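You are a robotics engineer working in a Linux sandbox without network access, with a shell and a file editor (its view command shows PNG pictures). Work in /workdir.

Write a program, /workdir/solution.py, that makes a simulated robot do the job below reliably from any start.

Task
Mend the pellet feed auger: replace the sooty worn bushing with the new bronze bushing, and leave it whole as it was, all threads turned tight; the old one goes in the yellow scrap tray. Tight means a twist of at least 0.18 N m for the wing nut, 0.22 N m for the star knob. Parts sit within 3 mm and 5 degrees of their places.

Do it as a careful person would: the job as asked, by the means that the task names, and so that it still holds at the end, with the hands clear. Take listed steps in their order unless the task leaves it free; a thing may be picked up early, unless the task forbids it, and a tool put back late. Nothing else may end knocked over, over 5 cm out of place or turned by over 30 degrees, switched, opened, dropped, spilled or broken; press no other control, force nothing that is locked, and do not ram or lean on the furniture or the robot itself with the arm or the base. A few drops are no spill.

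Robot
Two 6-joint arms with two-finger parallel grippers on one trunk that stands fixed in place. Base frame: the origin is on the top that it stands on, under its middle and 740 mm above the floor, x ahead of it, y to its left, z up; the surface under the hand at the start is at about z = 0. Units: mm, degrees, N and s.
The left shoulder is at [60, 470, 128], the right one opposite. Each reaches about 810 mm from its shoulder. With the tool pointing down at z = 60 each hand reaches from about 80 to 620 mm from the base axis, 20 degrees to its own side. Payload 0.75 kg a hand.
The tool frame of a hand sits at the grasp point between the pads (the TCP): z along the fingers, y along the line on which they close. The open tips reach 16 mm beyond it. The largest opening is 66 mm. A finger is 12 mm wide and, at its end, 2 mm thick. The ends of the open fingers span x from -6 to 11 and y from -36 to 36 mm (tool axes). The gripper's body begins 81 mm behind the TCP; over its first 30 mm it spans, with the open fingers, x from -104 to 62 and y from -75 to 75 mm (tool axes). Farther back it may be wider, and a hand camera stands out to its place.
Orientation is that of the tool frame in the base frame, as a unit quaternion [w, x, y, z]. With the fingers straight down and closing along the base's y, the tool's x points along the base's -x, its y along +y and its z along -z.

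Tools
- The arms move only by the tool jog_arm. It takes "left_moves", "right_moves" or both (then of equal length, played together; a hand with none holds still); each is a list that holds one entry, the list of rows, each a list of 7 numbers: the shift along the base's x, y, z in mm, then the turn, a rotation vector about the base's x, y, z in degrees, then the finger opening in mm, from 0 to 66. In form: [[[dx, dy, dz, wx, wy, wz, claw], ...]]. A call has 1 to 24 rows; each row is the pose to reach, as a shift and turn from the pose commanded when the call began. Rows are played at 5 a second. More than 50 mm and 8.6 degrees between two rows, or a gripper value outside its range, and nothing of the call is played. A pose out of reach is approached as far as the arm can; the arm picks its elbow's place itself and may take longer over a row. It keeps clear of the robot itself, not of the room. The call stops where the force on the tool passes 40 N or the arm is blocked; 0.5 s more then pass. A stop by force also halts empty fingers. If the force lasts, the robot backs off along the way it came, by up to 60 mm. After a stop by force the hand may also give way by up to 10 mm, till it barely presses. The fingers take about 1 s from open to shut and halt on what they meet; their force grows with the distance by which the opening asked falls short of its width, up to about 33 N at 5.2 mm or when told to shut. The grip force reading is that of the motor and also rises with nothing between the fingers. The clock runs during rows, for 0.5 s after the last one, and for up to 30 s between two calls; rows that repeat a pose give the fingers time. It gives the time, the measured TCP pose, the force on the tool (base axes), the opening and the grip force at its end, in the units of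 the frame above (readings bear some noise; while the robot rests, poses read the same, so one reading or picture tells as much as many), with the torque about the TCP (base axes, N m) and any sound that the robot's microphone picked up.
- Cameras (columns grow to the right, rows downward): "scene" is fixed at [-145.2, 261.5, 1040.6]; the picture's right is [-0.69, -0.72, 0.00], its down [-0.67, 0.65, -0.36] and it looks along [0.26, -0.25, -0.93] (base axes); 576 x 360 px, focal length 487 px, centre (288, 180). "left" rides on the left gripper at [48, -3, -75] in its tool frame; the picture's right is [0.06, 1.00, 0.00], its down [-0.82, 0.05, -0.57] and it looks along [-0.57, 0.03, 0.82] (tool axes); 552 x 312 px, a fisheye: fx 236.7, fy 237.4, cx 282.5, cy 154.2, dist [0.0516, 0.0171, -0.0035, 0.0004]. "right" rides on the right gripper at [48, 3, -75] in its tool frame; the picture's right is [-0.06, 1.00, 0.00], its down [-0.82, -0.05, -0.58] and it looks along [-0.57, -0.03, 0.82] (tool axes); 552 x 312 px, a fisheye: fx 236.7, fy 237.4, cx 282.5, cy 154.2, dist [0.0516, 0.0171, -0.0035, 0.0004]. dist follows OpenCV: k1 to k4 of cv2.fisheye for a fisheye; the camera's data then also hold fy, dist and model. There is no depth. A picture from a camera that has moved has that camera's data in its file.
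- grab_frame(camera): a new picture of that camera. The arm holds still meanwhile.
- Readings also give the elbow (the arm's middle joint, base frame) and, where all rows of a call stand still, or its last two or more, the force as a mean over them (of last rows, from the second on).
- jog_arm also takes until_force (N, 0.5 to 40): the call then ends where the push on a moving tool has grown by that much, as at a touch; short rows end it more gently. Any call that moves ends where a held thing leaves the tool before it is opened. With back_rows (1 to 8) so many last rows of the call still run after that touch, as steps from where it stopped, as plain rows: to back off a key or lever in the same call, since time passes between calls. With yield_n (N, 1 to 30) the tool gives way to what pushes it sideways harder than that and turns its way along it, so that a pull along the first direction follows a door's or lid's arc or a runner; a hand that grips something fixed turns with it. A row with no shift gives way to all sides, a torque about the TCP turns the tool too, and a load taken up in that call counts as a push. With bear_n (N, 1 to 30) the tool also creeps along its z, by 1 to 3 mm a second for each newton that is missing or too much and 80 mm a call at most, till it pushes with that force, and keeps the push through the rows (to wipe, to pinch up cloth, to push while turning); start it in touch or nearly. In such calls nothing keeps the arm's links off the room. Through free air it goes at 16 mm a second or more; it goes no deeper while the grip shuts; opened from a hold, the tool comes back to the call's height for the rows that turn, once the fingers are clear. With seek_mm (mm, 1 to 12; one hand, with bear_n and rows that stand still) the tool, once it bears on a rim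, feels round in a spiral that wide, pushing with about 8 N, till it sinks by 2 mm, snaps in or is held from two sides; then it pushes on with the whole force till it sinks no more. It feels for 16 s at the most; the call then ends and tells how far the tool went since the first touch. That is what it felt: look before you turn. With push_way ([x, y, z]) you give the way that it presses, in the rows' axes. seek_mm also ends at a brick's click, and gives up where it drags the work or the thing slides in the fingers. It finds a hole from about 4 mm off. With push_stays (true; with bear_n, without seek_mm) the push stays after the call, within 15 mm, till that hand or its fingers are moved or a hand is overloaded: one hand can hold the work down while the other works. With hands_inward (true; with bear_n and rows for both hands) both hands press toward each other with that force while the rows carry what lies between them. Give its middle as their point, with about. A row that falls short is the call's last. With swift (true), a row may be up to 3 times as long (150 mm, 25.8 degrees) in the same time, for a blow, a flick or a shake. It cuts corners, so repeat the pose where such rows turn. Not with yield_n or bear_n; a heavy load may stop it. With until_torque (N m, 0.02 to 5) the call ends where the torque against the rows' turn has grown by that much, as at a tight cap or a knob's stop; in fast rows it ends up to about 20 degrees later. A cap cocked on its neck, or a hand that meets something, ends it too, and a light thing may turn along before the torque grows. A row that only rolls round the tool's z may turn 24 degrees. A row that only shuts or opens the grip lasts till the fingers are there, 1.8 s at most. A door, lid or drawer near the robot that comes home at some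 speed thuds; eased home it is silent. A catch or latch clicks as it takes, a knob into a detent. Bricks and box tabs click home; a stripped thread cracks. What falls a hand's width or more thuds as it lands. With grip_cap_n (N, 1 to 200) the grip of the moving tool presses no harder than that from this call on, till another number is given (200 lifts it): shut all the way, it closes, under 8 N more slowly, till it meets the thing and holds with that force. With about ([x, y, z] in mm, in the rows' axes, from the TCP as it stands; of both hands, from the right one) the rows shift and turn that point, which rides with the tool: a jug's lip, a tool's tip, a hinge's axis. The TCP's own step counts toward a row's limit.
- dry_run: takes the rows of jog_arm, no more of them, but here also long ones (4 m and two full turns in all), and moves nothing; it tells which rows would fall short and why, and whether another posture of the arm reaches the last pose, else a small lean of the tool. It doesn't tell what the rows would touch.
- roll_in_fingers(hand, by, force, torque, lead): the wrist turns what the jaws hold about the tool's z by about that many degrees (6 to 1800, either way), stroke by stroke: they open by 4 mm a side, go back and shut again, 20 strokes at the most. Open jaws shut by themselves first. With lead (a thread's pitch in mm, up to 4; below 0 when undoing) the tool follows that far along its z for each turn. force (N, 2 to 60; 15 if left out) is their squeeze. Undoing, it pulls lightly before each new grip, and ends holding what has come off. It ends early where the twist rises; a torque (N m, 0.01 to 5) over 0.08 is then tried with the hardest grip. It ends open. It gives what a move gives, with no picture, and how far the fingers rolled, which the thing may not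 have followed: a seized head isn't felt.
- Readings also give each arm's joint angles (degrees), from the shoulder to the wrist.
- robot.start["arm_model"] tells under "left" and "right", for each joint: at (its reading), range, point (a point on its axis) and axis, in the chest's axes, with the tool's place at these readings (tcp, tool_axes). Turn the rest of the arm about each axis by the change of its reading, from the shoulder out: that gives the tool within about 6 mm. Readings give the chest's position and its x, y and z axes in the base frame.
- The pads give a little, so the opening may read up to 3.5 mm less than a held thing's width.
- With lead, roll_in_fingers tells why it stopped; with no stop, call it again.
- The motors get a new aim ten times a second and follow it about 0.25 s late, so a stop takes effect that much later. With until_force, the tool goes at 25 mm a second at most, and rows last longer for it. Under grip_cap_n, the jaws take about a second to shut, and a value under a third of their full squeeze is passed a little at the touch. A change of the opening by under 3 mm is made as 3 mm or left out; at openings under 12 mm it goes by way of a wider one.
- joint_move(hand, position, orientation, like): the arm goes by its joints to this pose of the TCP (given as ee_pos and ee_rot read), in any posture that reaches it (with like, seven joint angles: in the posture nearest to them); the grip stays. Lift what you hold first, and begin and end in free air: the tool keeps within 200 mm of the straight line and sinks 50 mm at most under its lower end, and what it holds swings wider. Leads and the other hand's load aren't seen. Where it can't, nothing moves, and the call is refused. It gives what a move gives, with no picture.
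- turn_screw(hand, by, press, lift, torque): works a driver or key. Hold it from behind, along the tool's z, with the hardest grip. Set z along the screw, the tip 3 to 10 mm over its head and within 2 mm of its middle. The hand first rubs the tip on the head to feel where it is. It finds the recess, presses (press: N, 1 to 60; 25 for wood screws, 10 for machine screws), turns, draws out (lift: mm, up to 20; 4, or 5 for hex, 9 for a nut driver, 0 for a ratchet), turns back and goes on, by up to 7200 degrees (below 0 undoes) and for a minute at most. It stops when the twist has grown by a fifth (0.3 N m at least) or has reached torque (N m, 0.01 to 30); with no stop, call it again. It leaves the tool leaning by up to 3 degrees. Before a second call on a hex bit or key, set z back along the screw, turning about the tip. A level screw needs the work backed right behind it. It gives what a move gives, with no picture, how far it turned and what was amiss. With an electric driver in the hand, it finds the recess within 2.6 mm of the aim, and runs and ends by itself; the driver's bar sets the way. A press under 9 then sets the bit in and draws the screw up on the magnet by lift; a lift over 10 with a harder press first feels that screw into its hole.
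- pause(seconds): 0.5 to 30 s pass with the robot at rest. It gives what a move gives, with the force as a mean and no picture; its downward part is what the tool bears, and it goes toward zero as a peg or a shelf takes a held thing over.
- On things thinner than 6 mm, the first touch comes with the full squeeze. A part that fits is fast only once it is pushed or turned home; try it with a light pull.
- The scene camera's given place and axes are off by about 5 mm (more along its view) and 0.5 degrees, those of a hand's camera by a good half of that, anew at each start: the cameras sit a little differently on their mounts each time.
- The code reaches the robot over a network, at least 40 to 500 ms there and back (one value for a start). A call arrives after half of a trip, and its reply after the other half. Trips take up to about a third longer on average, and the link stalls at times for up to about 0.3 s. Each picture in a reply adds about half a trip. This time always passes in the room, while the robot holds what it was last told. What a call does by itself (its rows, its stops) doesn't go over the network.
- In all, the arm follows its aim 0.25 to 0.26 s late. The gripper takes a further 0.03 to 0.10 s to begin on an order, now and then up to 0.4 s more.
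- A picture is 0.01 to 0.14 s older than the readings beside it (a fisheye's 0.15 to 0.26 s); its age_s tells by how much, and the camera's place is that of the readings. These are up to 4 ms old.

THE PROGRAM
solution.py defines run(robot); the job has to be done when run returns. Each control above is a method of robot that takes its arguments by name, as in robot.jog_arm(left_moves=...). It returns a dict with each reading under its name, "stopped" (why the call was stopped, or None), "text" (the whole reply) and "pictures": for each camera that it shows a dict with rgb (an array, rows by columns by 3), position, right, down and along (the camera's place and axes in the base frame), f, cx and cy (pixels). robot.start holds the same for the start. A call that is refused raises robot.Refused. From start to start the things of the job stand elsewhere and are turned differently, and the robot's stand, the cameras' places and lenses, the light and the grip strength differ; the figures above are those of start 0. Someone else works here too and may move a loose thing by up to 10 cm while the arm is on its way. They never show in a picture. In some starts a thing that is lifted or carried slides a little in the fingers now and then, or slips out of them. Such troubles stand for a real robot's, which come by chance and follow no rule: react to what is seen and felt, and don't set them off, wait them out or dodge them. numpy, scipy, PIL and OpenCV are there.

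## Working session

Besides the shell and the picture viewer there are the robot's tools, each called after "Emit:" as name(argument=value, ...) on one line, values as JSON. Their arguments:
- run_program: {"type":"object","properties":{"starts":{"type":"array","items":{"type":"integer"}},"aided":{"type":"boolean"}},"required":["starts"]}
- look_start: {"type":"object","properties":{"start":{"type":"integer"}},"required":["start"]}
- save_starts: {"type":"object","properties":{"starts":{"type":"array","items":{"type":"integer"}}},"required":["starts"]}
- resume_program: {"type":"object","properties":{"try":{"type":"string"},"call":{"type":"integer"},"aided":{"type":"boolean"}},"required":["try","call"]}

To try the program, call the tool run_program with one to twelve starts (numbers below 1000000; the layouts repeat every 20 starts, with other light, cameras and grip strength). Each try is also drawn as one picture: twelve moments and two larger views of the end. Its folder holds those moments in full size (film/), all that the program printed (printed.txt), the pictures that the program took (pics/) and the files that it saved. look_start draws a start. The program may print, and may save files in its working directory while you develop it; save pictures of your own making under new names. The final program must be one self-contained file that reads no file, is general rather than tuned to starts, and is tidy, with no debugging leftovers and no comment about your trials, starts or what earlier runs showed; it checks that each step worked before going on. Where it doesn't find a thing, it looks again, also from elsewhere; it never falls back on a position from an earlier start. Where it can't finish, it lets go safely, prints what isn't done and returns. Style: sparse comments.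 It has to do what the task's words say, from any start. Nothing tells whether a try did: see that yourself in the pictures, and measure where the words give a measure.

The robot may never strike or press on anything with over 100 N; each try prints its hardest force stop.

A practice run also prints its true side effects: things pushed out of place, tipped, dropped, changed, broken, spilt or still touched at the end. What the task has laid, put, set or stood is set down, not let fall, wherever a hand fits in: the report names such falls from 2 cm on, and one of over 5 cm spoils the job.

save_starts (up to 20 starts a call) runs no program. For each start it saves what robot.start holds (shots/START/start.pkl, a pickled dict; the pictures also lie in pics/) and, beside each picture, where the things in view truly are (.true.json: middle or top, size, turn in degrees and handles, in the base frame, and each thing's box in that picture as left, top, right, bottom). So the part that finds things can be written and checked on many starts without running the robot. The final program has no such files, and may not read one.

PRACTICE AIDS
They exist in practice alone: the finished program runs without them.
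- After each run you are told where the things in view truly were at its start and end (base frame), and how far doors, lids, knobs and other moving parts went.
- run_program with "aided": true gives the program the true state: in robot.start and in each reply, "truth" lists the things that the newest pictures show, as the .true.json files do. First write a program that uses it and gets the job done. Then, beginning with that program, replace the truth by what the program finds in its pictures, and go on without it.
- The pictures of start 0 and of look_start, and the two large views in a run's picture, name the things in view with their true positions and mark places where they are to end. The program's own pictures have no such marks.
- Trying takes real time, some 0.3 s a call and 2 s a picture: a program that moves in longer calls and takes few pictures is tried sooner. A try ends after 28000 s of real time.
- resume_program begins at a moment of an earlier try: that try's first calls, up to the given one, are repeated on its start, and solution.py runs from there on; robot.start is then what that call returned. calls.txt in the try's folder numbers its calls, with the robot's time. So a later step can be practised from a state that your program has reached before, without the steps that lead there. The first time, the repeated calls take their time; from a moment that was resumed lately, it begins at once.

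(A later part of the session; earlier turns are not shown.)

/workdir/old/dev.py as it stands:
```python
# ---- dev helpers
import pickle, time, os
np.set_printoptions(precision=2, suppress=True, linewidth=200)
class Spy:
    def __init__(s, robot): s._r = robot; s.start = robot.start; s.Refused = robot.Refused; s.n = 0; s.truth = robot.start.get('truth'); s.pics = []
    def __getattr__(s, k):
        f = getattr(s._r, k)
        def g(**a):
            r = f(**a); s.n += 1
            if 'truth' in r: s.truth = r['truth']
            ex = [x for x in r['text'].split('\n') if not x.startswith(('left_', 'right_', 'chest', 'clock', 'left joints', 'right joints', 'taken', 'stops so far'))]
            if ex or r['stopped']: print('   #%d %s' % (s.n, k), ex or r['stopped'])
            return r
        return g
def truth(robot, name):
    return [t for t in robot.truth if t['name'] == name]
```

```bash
        turns = (0, 180) if part.kind is PLATE else range(0, 360, 15)
        return [(3 * (part.kind in (GEAR, PLATE) and turn > 0), rolled(seat, turn), max(self.HOVER, rise)) for turn in turns]

    def in_tray(self):
        places = [(norm((x, y)) / 60, self.tray @ upright((x, y, TRAY_FLOOR), yaw), self.HOVER + 10)
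                  for x in (-30, -15, 0, 15, 30) for y in (-15, 0, 15) for yaw in range(0, 360, 15)]
        return sorted(places, key=lambda place: place[0])

    def rise(self, part):
        """How far a part must rise to be clear of its pin or of the things around it."""
        return max(self.HOVER, part.gates[0] + 10 - part.pose[2, 3]) if part.pinned else self.HOVER

    def hold(self, arm, part, places):
        return self.planner(arm, part).hold(part.kind, self.where(part), self.rise(part), places)

    def close_on(self, arm, part):
        """Shuts the fingers on the part; tells whether they have it."""
        arm.grip(0)
        return abs(arm.opening - part.kind.width) < 5

    def pick(self, arm, part, places):
        """Grips the part so that it can go to one of the places, and lifts it clear."""
        self.use(arm)
        kind = part.kind
        for _ in range(3):
            source, hold, rise = self.where(part), self.hold(arm, part, places), self.rise(part)
            if hold is None:
                raise Trouble(f"no way to grip the {part.name}")
            self.go(arm, raised(source @ hold, rise), kind.open)
            if rise > self.HOVER + 5:
                arm.move(raised(source @ hold, self.HOVER))
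            if not self.see_part(arm, part) and not part.pinned:
                part.lose(source)
                raise Trouble(f"the {part.name} is not where it was")
            moved = gap(self.where(part), source)
            if kind.period == 15 and not part.rest():
                hold = rolled(np.eye(4), -moved[5]) @ hold
            elif abs(moved[5]) > 12:
                continue
            break
        goal = self.where(part) @ hold
        if norm(moved[:2]) > 2.5:
            arm.move(raised(goal, self.HOVER - 8))
        arm.approach(goal)
        if not self.close_on(arm, part):
            if not part.pinned:
                part.lose(source)
            raise Trouble(f"the fingers missed the {part.name}")
        self.lift(arm, part)

    def lift(self, arm, part):
        grasp, rise = inv(arm.tool) @ self.where(part), self.rise(part)
        grasp[1, 3] = -(grasp[:3, 2] * part.kind.pinch)[1]
        arm.load, arm.grasp = part, grasp
        part.pose, part.pinned = None, False
        arm.move(raised(arm.tool, rise), 8)
        self.check_load(arm)
        self.see_load(arm)

    def set_down(self, arm, places, check=None):
        """Stands the held part on the best of the places; check may object on seeing the view from just above it."""
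        part = arm.load
        _, place = self.planner(arm).placing(part.kind, arm.grasp, places)
        if place is None:
            raise Trouble(f"no place for the {part.name}")
        self.go(arm, raised(place @ inv(arm.grasp), places[0][2]))
        view = self.see_load(arm)
        if check:
            check(view)
        goal = place @ inv(arm.grasp)
        arm.move(raised(goal, 7), 8)
        for depth in (2, 4.5, 7, 9.5):
            self.check_load(arm)
            if arm.adrift:
                break
            arm.move(raised(goal, -depth), 3)
            if arm.tool[2, 3] - goal[2, 3] + depth > 1.5:
                break
        self.check_load(arm)
        off = gap(arm.tool @ arm.grasp, place)
        if off[2] > 8:
            self.table.bare &= np.linalg.norm(self.table.grid - place[:3, 3], axis=2) > 40
            raise Trouble(f"something is in the way of the {part.name}")
        arm.load, part.pose = None, nudge(place, off * (1, 1, 0, 0, 0, 1))
        self.let_go(arm)
        if not self.see_part(arm, part):
            part.lose(place)
            raise Trouble(f"the {part.name} does not stand where it was put")

    def let_go(self, arm):
        arm.grip(min(66, arm.opening + 14))
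        arm.move(raised(arm.tool, self.HOVER), 10)

    def relay(self, part, places, arms):
        """An arm and spots to which it can take the part as it lies, so that one of the arms gets it to the places."""
        spots = self.spots(part, part.rest(), np.array([230.0, 0, 0]))
        for second in arms:
            planner, tried, good = self.planner(second, part), [], []
            for _, T, rise in spots:
                if len(good) < 4 and len(tried) < 25 and all(norm(T[:3, 3] - p) > 45 for p in tried):
                    tried.append(T[:3, 3])
                    here = [spot for spot in spots if norm(spot[1][:3, 3] - T[:3, 3]) < 2.5 * part.kind.pinch * part.rest() + 1]
                    if part.kind.period == 15 and not part.rest():
                        good += [here] * (planner.hold(part.kind, T, rise, places) is not None)
                    else:
                        here = [spot for spot in here[:12] if planner.hold(part.kind, spot[1], rise, places) is not None]
                        good += [here] * bool(here)
            good = sum(good, [])
            for first in self.arms:
                if self.hold(first, part, good) is not None:
                    return first, good
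        raise Trouble(f"no hand can bring the {part.name} to its place")

    def fetch(self, part, places, arms):
        """Gets the part into one of these arms' hands so that it can go to one of the places; rights it on the way."""
        arm = self.holder(part)
        if arm in arms and self.planner(arm).placing(part.kind, arm.grasp, places)[1] is not None:
            return arm
        if arm:
            self.put_aside(arm)
        self.search(part)
        if part.pinned and part.kind.pitch:
            self.unscrew(self.arm, part, places)
            return self.arm
        for _ in range(6):
            rest = part.rest()
            goals, hands = (self.spots(part, rest - 1, part.pose[:3, 3]), self.arms) if rest else (places, arms)
            arm = next((arm for arm in hands if self.hold(arm, part, goals) is not None), None)
            if arm is None:
                arm, goals = self.relay(part, goals, hands)
            self.pick(arm, part, goals)
            if goals is places:
                return arm
            self.set_down(arm, goals)
        raise Trouble(f"the {part.name} cannot be set upright")

    def put_aside(self, arm):
        """Sets the held part down in whichever way it can rest."""
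        part = arm.load
        near = None if arm is self.arm else arm.tool[:3, 3] * (1, 1, 0)
        for rest in range(len(part.kind.rests)):
            spots = self.spots(part, rest, near)
            if self.planner(arm).placing(part.kind, arm.grasp, spots)[1] is not None:
                break
        self.set_down(arm, spots)

    def regrip(self, arm, part, end, start, stop):
        """Opens, rolls from start to stop (degrees from the pose end) and shuts again."""
        n = max(1, int(np.ceil(abs(stop - start) / 23)))
        goals = [raised(rolled(end, start + (stop - start) * t), hump(lean_of(end), t)) for t in np.arange(n + 1) / n]
        arm.follow(goals, STROKE_OPEN, learn=0.4)
        arm.settle(goals[-1], 1.5, 1.2, tries=2)
        if not self.close_on(arm, part):
            raise Trouble(f"the fingers lost the {part.name}")

    def stroke(self, arm, end, start, stop, rise, step, aside=np.eye(4), **options):
        """Rolls the shut hand, which is aside of the pose end, from start to stop while it rises; gives how far it got."""
        n, before = max(1, int(np.ceil(abs(stop - start) / step))), arm.q[5]
        goals = [raised(rolled(end, start + (stop - start) * t), rise * t) @ aside for t in np.arange(1, n + 1) / n]
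        reply = arm.follow(goals, eager=0, **options)
        return abs(arm.q[5] - before), reply["stopped"]

    def comes_off(self, arm):
        """Pulls lightly at the gripped part."""
        before = arm.tool
        for pull in (5, 8):
            arm.move(raised(before, pull), 3)
            if arm.tool[2, 3] - before[2, 3] > pull / 2 + 1:
                return True
            if arm.tool[2, 3] - before[2, 3] < 1.2:
                break
        arm.move(before, 4, eager=0)
        return False

    def unscrew(self, arm, part, places):
        """Undoes a nut or knob and lifts it off."""
        self.use(arm)
        kind, height = part.kind, max(0, part.pose[2, 3] - part.seat[2, 3])
        hold = self.planner(arm, part).hold(kind, self.cal.auger() @ part.seat, self.HOVER, places, strokes=True)
        if hold is None:
            raise Trouble(f"no way to turn the {part.name}")

        def end():
            return raised(self.cal.auger() @ part.seat @ hold, min(height, kind.travel))

        def first_roll():
            return 183 - (183 - yaw_of(hold) + yaw_of(part.pose)) % kind.period

        self.go(arm, raised(rolled(end(), first_roll()), self.HOVER), kind.open)
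        if not self.see_part(arm, part) and not self.see_part(arm, part):
            part.lose(end())
            raise Trouble(f"the {part.name} is not to be seen")
        if abs(part.pose[2, 3] - part.seat[2, 3] - height) > 2.5:
            height = max(0, part.pose[2, 3] - part.seat[2, 3])
        start = first_roll()
        goal = raised(rolled(end(), start), lean_of(hold) / 10 * abs(np.sin(np.radians(start))))
        self.go(arm, raised(goal, self.HOVER - 5), kind.open)
        arm.approach(goal)
        if not self.close_on(arm, part):
            raise Trouble(f"the fingers missed the {part.name}")
        for _ in range(24):
            gain = kind.pitch * start / 360
            _, stopped = self.stroke(arm, end(), start, 0, min(gain, max(0, kind.travel - height)), 20)
            height += gain
            part.pose = upright(part.seat[:3, 3] + Z * min(height, kind.travel), yaw_of(hold))
            if height > kind.travel - 0.8 * kind.pitch and self.comes_off(arm):
                part.pose = rolled(inv(self.cal.auger()) @ arm.tool @ inv(hold), yaw_of(hold))
                return self.lift(arm, part)
            if stopped:
                raise Trouble(f"the {part.name} does not turn")
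            start = 180
            self.regrip(arm, part, end(), 0, start)
        raise Trouble(f"the {part.name} does not come off")

    def insert(self, arm, part):
        """Lowers the held part onto its pin, trying again nearby where it catches; gives the hand's pose there."""
        kind = part.kind
        _, seat = self.planner(arm).placing(kind, arm.grasp, self.seats(part))
        if seat is None:
            raise Trouble(f"no way to bring the {part.name} to its seat")
        yaw, bottom = yaw_of(inv(self.cal.auger()) @ seat), part.seat[2, 3] + kind.travel

        def hand(z, offset=(0, 0), twist=0.0):
            return self.cal.auger() @ upright((*(part.seat[:2, 3] + offset), z), yaw + twist) @ inv(arm.grasp)

        def foot():
            self.check_load(arm)
            return (inv(self.cal.auger()) @ arm.tool @ arm.grasp)[:3, 3] - (*part.seat[:2, 3], 0)

        self.go(arm, hand(part.gates[0] + 12))
        self.see_load(arm, self.see_auger(arm))
        offset = np.zeros(2)
        for gate in part.gates:
            misses = []
            for twist in (0, 1.2, -1.2, 2.4, -2.4) * 2:
                twist *= kind is PLATE and gate == STUD_TOP
                arm.move(hand(gate + 4, offset, twist), 5)
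                arm.settle(hand(gate + 4, offset, twist), 0.5, 2.0, tries=int(gate == part.gates[0]) + 1)
                self.check_load(arm)
                arm.move(hand(gate - 5.5, offset, twist), 2.5)
                if foot()[2] < gate - 2.8:
                    offset = foot()[:2]
                    break
                misses.append(foot()[:2])
                arm.move(raised(arm.tool, 5), 5)
                before = arm.grasp
                if len(misses) % 2 == 0:
                    self.see_load(arm)
                if norm(gap(arm.grasp, before)[:3]) > 1.2:
                    misses = []
                offset = next_try(misses)
            else:
                raise Trouble(f"the {part.name} does not go on")
        arm.move(hand(bottom - 2, offset, twist), 3)
        if foot()[2] > bottom + 3:
            raise Trouble(f"the {part.name} does not go down")
        arm.load, part.pinned, part.pose = None, True, upright((*part.seat[:2, 3], bottom), yaw)
        return hand(bottom, offset, twist)

    def screw_on(self, arm, part, top):
        """Turns a nut or knob from the thread's start until it is tight."""
        kind, turned, start = part.kind, 0.0, 0.0
        turns = kind.travel / kind.pitch
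        aside = pose(p=Z * PADS - carry(arm.grasp, Z * (kind.pinch + lean_of(top) / 15)))
        for _ in range(20):
            end = raised(top @ inv(aside), -min(kind.travel, kind.pitch * turned / 360) - 0.5)
            if turned:
                self.regrip(arm, part, end, start, 0)
            start, stopped = self.stroke(arm, end, 0, 180, -kind.pitch / 2, 8 if turned > (turns - 1.2) * 360 else 20,
                                         np.eye(4) if turned else aside, until_torque=0.15)
            for _ in range(12 if stopped else 0):
                if start > 178 or arm.twist >= self.TIGHT:
                    break
                before = arm.q[5]
                arm.send([np.r_[0, 0, 0, arm.tool[:3, 2] * 6]])
                start += abs(arm.q[5] - before)
            turned += start
            part.pose = upright(part.seat[:3, 3] + Z * max(0, kind.travel - kind.pitch * turned / 360), yaw_of(part.pose) - start)
            if arm.twist >= self.TIGHT:
                break
        if arm.twist < self.TIGHT or turned < (turns - 1.5) * 360:
            raise Trouble(f"the {part.name} does not run down its thread")

    def take_off(self, part):
        self.search(part)
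        if part.pinned:
            (self.unscrew if part.kind.pitch else self.pick)(self.arm, part, self.spots(part))
        if self.arm.load:
            self.put_aside(self.arm)

    def check_tray(self, view):
        T, share = fit_part(view, TRAY, self.tray, np.diag(np.square([5, 5, 2, 0.5, 0.5, 3])), (16, 12, 9, 7, 5, 4, 3, 2, 2), step=4)
        around = self.tray @ upright((0, 0, TRAY_FLOOR))
        uv = view.pixels(carry(around, np.mgrid[-48:49:8, -32:33:8, :1].reshape(3, -1).T))
        if view.sample(uv[view.clear(uv)], tint(view, "yellow")).mean() < 0.5:
            self.find_tray()
            raise Trouble("the tray is not where it was")

    def scrap(self):
        self.search(self.old)
        if self.old.pose is None or (np.abs(inv(self.tray) @ self.where(self.old))[:3, 3] > (58, 43, 35)).any():
            self.set_down(self.fetch(self.old, self.in_tray(), self.arms), self.in_tray(), self.check_tray)

    def fit(self, part):
        arm = self.fetch(part, self.seats(part), [self.arm])
        top = self.insert(arm, part)
        if part.kind.pitch:
            self.screw_on(arm, part, top)
        self.let_go(arm)
        if self.see_part(arm, part) and part.pose[2, 3] > part.seat[2, 3] + 3:
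            raise Trouble(f"the {part.name} stands above its seat")
        self.back_off()

    def back_off(self):
        """Lets go of what is fast, and takes each hand straight up out of the work."""
        for arm in self.arms:
            if not arm.load and arm.claw < 1:
                arm.grip(min(66, arm.opening + 14))
            planner = self.planner(arm)
            for _ in range(6):
                up = arm.reach(raised(arm.tool, 20), spare=0.4)
                if up is None or planner.room_at(arm.q, arm.opening) > 10:
                    break
                arm.move(raised(arm.tool, 20), 10)
                self.check_load(arm)

    def withdraw(self):
        for arm in self.arms:
            if arm.load:
                self.put_aside(arm)
            self.home(arm)

    def attempt(self, step, arguments=(), tries=8):
        """Runs a step, and again after each mishap; gives the last mishap if it never gets through."""
        trouble = None
        for _ in range(tries):
            try:
                if trouble:
                    self.back_off()
                step(*arguments)
                return None
            except (Trouble, self.robot.Refused) as mishap:
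                trouble = mishap
                print(f"Mishap: {mishap}.")
        return trouble


E
cat > src/80_run.py <<'E'
def run(robot):
    job = Job(robot)
    steps = job.steps()
    for i, (_, step, arguments) in enumerate(steps):
        trouble = job.attempt(step, arguments)
        if trouble:
            job.attempt(job.back_off, tries=2)
            job.attempt(job.withdraw, tries=3)
            print(f"Giving up, as {trouble}. Not done:", "; ".join(what for what, _, _ in steps[i:]) + ".")
            return
    print("The auger is mended and the worn bushing is in the tray.")
E
sed -i 's/    EASE = np.array/    HOME = np.array([0.0, -12, 80, 0, 112, 0])\n    EASE = np.array/' src/40_robot.py
python3 - <<'E'
s=open('dev.py').read()
a=s.index("exec(open('/workdir/stub.py')");b=s.index("CFG = {}")
s=s[:a]+s[b:]
s=s.replace("if CFG.get('truth'): Job.survey = truth_survey\n","")
s=s.replace("hook(Job, 'match', lambda s, r, pre, v, part, guess, *a, **k: say('  pic', v.idx, 'held' if k.get('camera') is not None else 'part', part.name, ps(r[0]), 'moved', gap(r[0], guess), 'share', float(r[1]), true_of(part)))",
"hook(Job, 'match', lambda s, r, pre, v, part, guess, *a, **k: say('  pic', v.idx, 'held' if len(a) > 1 else 'part', part.name, ps(r[0]), 'moved', gap(r[0], guess[len(guess) // 2 * (len(a) < 2)]), 'n', len(guess), 'share', float(r[1]), true_of(part)))\nhook(Job, 'blobs', lambda s, r, pre, part, views: say('  blobs', part.name, [v.idx for v in views], *[T[:2, 3] for T in r]))\nhook(Job, 'find_tray', lambda s, r, pre, *a: say('  tray', ps(s.tray)))")
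s=s.replace("s.arm and s.arm.errors()[:6], s.scene_shift, loud=True","s.arm.errors()[:6], s.scene_shift")
s=s.replace('''            step(*arguments)
''','''            def traced(*a):
                try: step(*a)
                except (Trouble, robot.Refused) as e: say('MISHAP', i, e, loud=True); raise
            if job.attempt(traced, arguments, CFG.get('tries', 8)): raise Trouble('gave up')
''')
s=s.replace("say('  MISS at', misses[-1], 'next', r, loud=True)","say('  MISS at', misses[-1:], 'next', r)")
s=s.replace("class Spy:","_print = print\ndef print(*a, **k):\n    if not str(a[0]).startswith('Mishap'): _print(*a, **k)\nclass Spy:")
open('dev.py','w').write(s)
E
./build.sh; python3 -m pyflakes solution.py 2>&1 | head; cat > t_blob.py <<'E'
from lib import *
class R: pass
for run in sys.argv[1:]:
    L=load(run);L=L[:[e['tag'] for e in L].index('end')][:10];V=[anyview(e) for e in L];A=L[-1]['auger'];V=[V[0]]+V[-5:]
    r=R();r.start=pickle.load(open('shots/%d/start.pkl'%(int(run.split('start')[1])%20),'rb'));J=Job(r);J.cal.suppose(A)
    th={t['name']:t for e in L for t in e['truth'] or []};off=A[:2,3]-th['retainer plate']['centre'][:2]
    V[0].pose=pose(p=A[:3,3]-J.table.spot(V[0],*AUGER_MARK)[0][1][:3,3])@V[0].read
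    J.find_tray(V);J.table.chart(V,A[:3,3],J.things())
    print(run,'tray',(J.tray[:2,3]-off-th['yellow scrap tray']['centre'][:2]).round(),'bush',[(T[:2,3]-off-th['new bronze bushing']['centre'][:2]).round() for T in J.blobs(J.new,V)])
    J.new.colour=None;print('    busy',[(T[:2,3]-off-th['new bronze bushing']['centre'][:2]).round() for T in J.blobs(J.new,V)])
E
python3 t_blob.py $(cd runs; ls -d 022*)
```

```text
1650 solution.py
python3.13: No module named pyflakes
022_start20 tray [-0. -5.] bush [array([1., 1.]), array([ -83., -407.]), array([ -19., -495.]), array([ -83., -491.])]
    busy [array([ -19., -363.]), array([1., 1.]), array([-27., 233.]), array([ -59., -363.])]
022_start21 tray [-3.  1.] bush [array([2., 3.]), array([-134.,  255.]), array([-206.,  255.]), array([-134.,  155.])]
    busy [array([-2.,  3.]), array([-318.,  419.]), array([-198.,   -1.]), array([-226.,  367.])]
022_start22 tray [-3. -6.] bush [array([-0.,  1.]), array([ 124., -195.]), array([  52., -195.]), array([ 48., -83.])]
    busy [array([-4., -3.]), array([-40., 485.]), array([104., -63.]), array([436., 445.])]
022_start27 tray [-1.  1.] bush [array([ 2., -0.]), array([-206.,  -60.]), array([-90., -64.]), array([-170.,   -8.])]
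    busy [array([ 2., -0.]), array([-366., -500.]), array([-298.,  408.]), array([-174.,  464.])]
022_start30 tray [-0. -4.] bush [array([ 3., -2.]), array([-105., -346.]), array([-205., -354.]), array([-209., -286.])]
    busy [array([ 3., -2.]), array([-349., -682.]), array([-341.,  262.]), array([-349., -586.])]
022_start32 tray [  5. -11.] bush [array([-1., -1.]), array([  27., -485.]), array([ -41., -485.]), array([  31., -401.])]
    busy [array([-1.,  3.]), array([467., 179.]), array([ 475., -305.]), array([ 475., -405.])]
022_start34 tray [3. 1.] bush [array([-1., -1.]), array([  91., -177.]), array([  47., -261.]), array([ -17., -225.])]
    busy [array([3., 3.]), array([ -29., -689.]), array([-157., -613.]), array([ 451., -649.])]
022_start36 tray [ 6. -3.] bush [array([ 0., -3.]), array([ 216., -219.]), array([ 216., -119.]), array([ 144., -223.])]
    busy [array([ 0., -3.]), array([   8., -591.]), array([-156., -511.]), array([ 36., 445.])]
```

```bash
cd /workdir && ls && wc -l src/*.py dev.py && cat build.sh cfg.py && cat dev.py
```

```text
__pycache__
build.sh
cfg.py
collect.py
dev.py
fric.py
fric2.py
kin.py
lib.py
mont.py
old
pics
plansim.py
runs
shapefit.py
shots
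show.py
solution.py
src
start0
stub.py
t_blob.py
t_find.py
t_map.py
t_plain.py
vis.py
  112 src/10_geom.py
  251 src/20_vision.py
   70 src/30_model.py
  278 src/40_robot.py
  150 src/50_plan.py
  132 src/60_find.py
  260 src/65_bench.py
  386 src/70_job.py
   11 src/80_run.py
  100 dev.py
 1750 total
#!/bin/bash
cd /workdir; cat src/*.py "$@" > solution.py; python3 -m py_compile solution.py && wc -l solution.py
CFG=dict(last=0)
# ---- dev helpers
import pickle, time, os, io, traceback
np.set_printoptions(precision=1, suppress=True, linewidth=200)
_print = print
def print(*a, **k):
    if not str(a[0]).startswith('Mishap'): _print(*a, **k)
class Spy:
    def __init__(s, robot, n=0): s._r = robot; s.start = robot.start; s.Refused = robot.Refused; s.n = n; s.truth = {}; s.clock=robot.start['clock']; s.note(robot.start); s.last=robot.start
    def note(s, r):
        for t in r.get('truth') or []:
            s.truth[t['name'] + ('' if 'nut' not in t['name'] else str([u for u in r['truth'] if 'nut' in u['name']].index(t)))] = t
        if r.get('truth') is not None: s.fresh = r['truth']
    def __getattr__(s, k):
        f = getattr(s._r, k)
        def g(**a):
            r = f(**a); s.n += 1; s.note(r); s.clock = r.get('clock', s.clock)
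            if 'left_force' in r: s.last = r
            ex = [x for x in r['text'].split('\n') if not x.startswith(('left_', 'right_', 'chest', 'clock', 'left joints', 'right joints', 'taken', 'stops so far'))]
            if k != 'dry_run' and (ex or r['stopped']): say('!', k, str(ex or r['stopped'])[:170].replace('the commanded pose is now the measured one', ''))
            return r
        return g
LOG, MOVES, D = [], [], {}
TRACE = open('trace.txt', 'w')
def say(*a, loud=False):
    r = D['robot']; line = '%d %.0fs ' % (r.n, r.clock) + ' '.join(('%.2f' % x if isinstance(x, float) else str(x)) for x in a)
    print(line, file=TRACE, flush=True)
    if loud: print(line)
def ps(T): return '%s y%.0f t%.0f' % (T[:3, 3], yaw_of(T), min(tilt_of(T), 180 - tilt_of(T)))
def true_of(part):
    key = part.name.split()[-1]; key = {'worn bushing': 'sooty', 'new bushing': 'bronze'}.get(part.name, key)
    return [(t['centre'], t['yaw'], t['tilt']) for t in getattr(D['robot'], 'fresh', []) if key in t['name'] and 'centre' in t]
def hook(cls, name, after, before=None):
    f = getattr(cls, name)
    def g(self, *a, **k):
        pre = before(self, *a, **k) if before else None
        r = f(self, *a, **k); after(self, r, pre, *a, **k); return r
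    setattr(cls, name, g)
def logscene(job, v, pre):
    v.idx = len(LOG); LOG.append(dict(tag='scene', rgb=v.rgb, f=v.f, c=v.c, k=v.k, pose=v.pose, tool=None, truth=getattr(job.robot, 'fresh', None)))
hook(Job, 'scene', logscene)
hook(Job, 'find_auger', lambda s, r, pre, views: say('auger', r, s.cal.x[:3], s.arm.errors()[:6], s.scene_shift))
def logpic(arm, v, pre):
    v.entry = dict(tag='%d' % arm.robot.n, rgb=v.rgb, f=v.f, c=v.c, k=v.k, pose=v.pose, tool=v.tool, op=arm.opening, truth=getattr(arm.robot, 'fresh', None), auger=arm.cal.auger(), load=arm.load and arm.load.name, grasp=arm.grasp, arm=arm.name)
    v.idx = len(LOG); LOG.append(v.entry)
hook(Arm, 'look', logpic)
def repose(arm, r, pre, v):
    if hasattr(v, 'entry'): v.entry.update(pose=v.pose, tool=v.tool, auger=arm.cal.auger())
hook(Arm, 'place', repose)
hook(Arm, 'fit_auger', lambda s, r, pre, v, *a, **k: say('  pic', v.idx, 'auger', r, float(v.share), v.count, 'corr', gap(v.tool, pre), 'at', ps(v.tool)), lambda s, v, *a, **k: v.tool)
hook(Arm, 'fit_fingers', lambda s, r, pre, v: r or say('  pic', v.idx, 'FINGERS FAILED'))
def played(s, r, pre, targets, *a, **k):
    MOVES.append((s.name, pre, targets[-1], s.q, s.lag, s.learned, k.get("learn"), s.load and s.load.name))
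    say('    mv', ps(s.tool), 'err', gap(s.tool, s.tool_at(targets[-1])), 'op', s.opening, 'F', np.array(r[s.name + '_force']), 'tw', float(s.twist))
hook(Arm, 'play', played, lambda s, *a, **k: s.q)
hook(Job, 'match', lambda s, r, pre, v, part, guess, *a, **k: say('  pic', v.idx, 'held' if len(a) > 1 else 'part', part.name, ps(r[0]), 'moved', gap(r[0], guess[len(guess) // 2 * (len(a) < 2)]), 'n', len(guess), 'share', float(r[1]), true_of(part)))
hook(Job, 'blobs', lambda s, r, pre, part, views: say('  blobs', part.name, [v.idx for v in views], *[T[:2, 3] for T in r]))
hook(Job, 'find_tray', lambda s, r, pre, *a: say('  tray', ps(s.tray)))
hook(Job, 'close_on', lambda s, r, pre, arm, part: say('  shut', part.name, arm.opening))
hook(Arm, 'send', lambda s, r, pre, rows, *a, **k: len(rows) == 1 and abs(rows[0][5]) > 3 and say('    twist', float(s.twist), float(s.lag[5])))
_nt = next_try
def next_try(misses):
    r = _nt(misses); say('  MISS at', misses[-1:], 'next', r); return r
class Pk(pickle.Pickler):
    def persistent_id(s, o):
        if o is D['robot']: return 'ROBOT'
        if isinstance(o, (type, Kind)):
            for k, v in globals().items():
                if v is o: return k
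class Unpk(pickle.Unpickler):
    def persistent_load(s, k): return D['robot'] if k == 'ROBOT' else globals()[k]
CFG = {}
exec(open('/workdir/cfg.py').read())
def run(robot):
    first = 0
    if CFG.get('resume'):
        path, first = CFG['resume']; D['robot'] = Spy(robot)
        job, n = Unpk(open('/workdir/runs/%s/ck_%d.pkl' % (path, first), 'rb')).load(); D['robot'].n = n
        for a in job.arms:
            q = a.q; a.take(robot.start) if a.name + '_ee_pos' in robot.start else None; a.lag = a.lag + q - a.q
    else:
        D['robot'] = Spy(robot); job = Job(D['robot'])
    t0 = time.time()
    try:
        for i, (what, step, arguments) in enumerate(job.steps()):
            if i < first: continue
            if i > CFG.get('last', 99): break
            Pk(open('ck_%d.pkl' % i, 'wb')).dump((job, D['robot'].n)); say('STEP', i, what, loud=CFG.get('loud', False))
            def traced(*a):
                try: step(*a)
                except (Trouble, robot.Refused) as e: say('MISHAP', i, e, loud=True); raise
            if job.attempt(traced, arguments, CFG.get('tries', 8)): raise Trouble('gave up')
        say('DONE', loud=True)
    except Exception as e:
        say('FAILED', i, what, repr(e), loud=True); traceback.print_exc(file=TRACE)
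        if not isinstance(e, Trouble): print(traceback.format_exc()[-700:])
    finally:
        try:
            v = View(D['robot'].grab_frame(camera='scene')['pictures']['scene']); LOG.append(dict(tag='end', rgb=v.rgb, f=v.f, c=v.c, k=v.k, pose=v.pose, tool=None, truth=getattr(D['robot'], 'fresh', None)))
        except Exception: pass
        pickle.dump(LOG, open('log.pkl', 'wb')); pickle.dump(MOVES, open('moves.pkl', 'wb')); print('real %.0f s, cpu %.0f s' % (time.time() - t0, time.process_time())); TRACE.flush()
```

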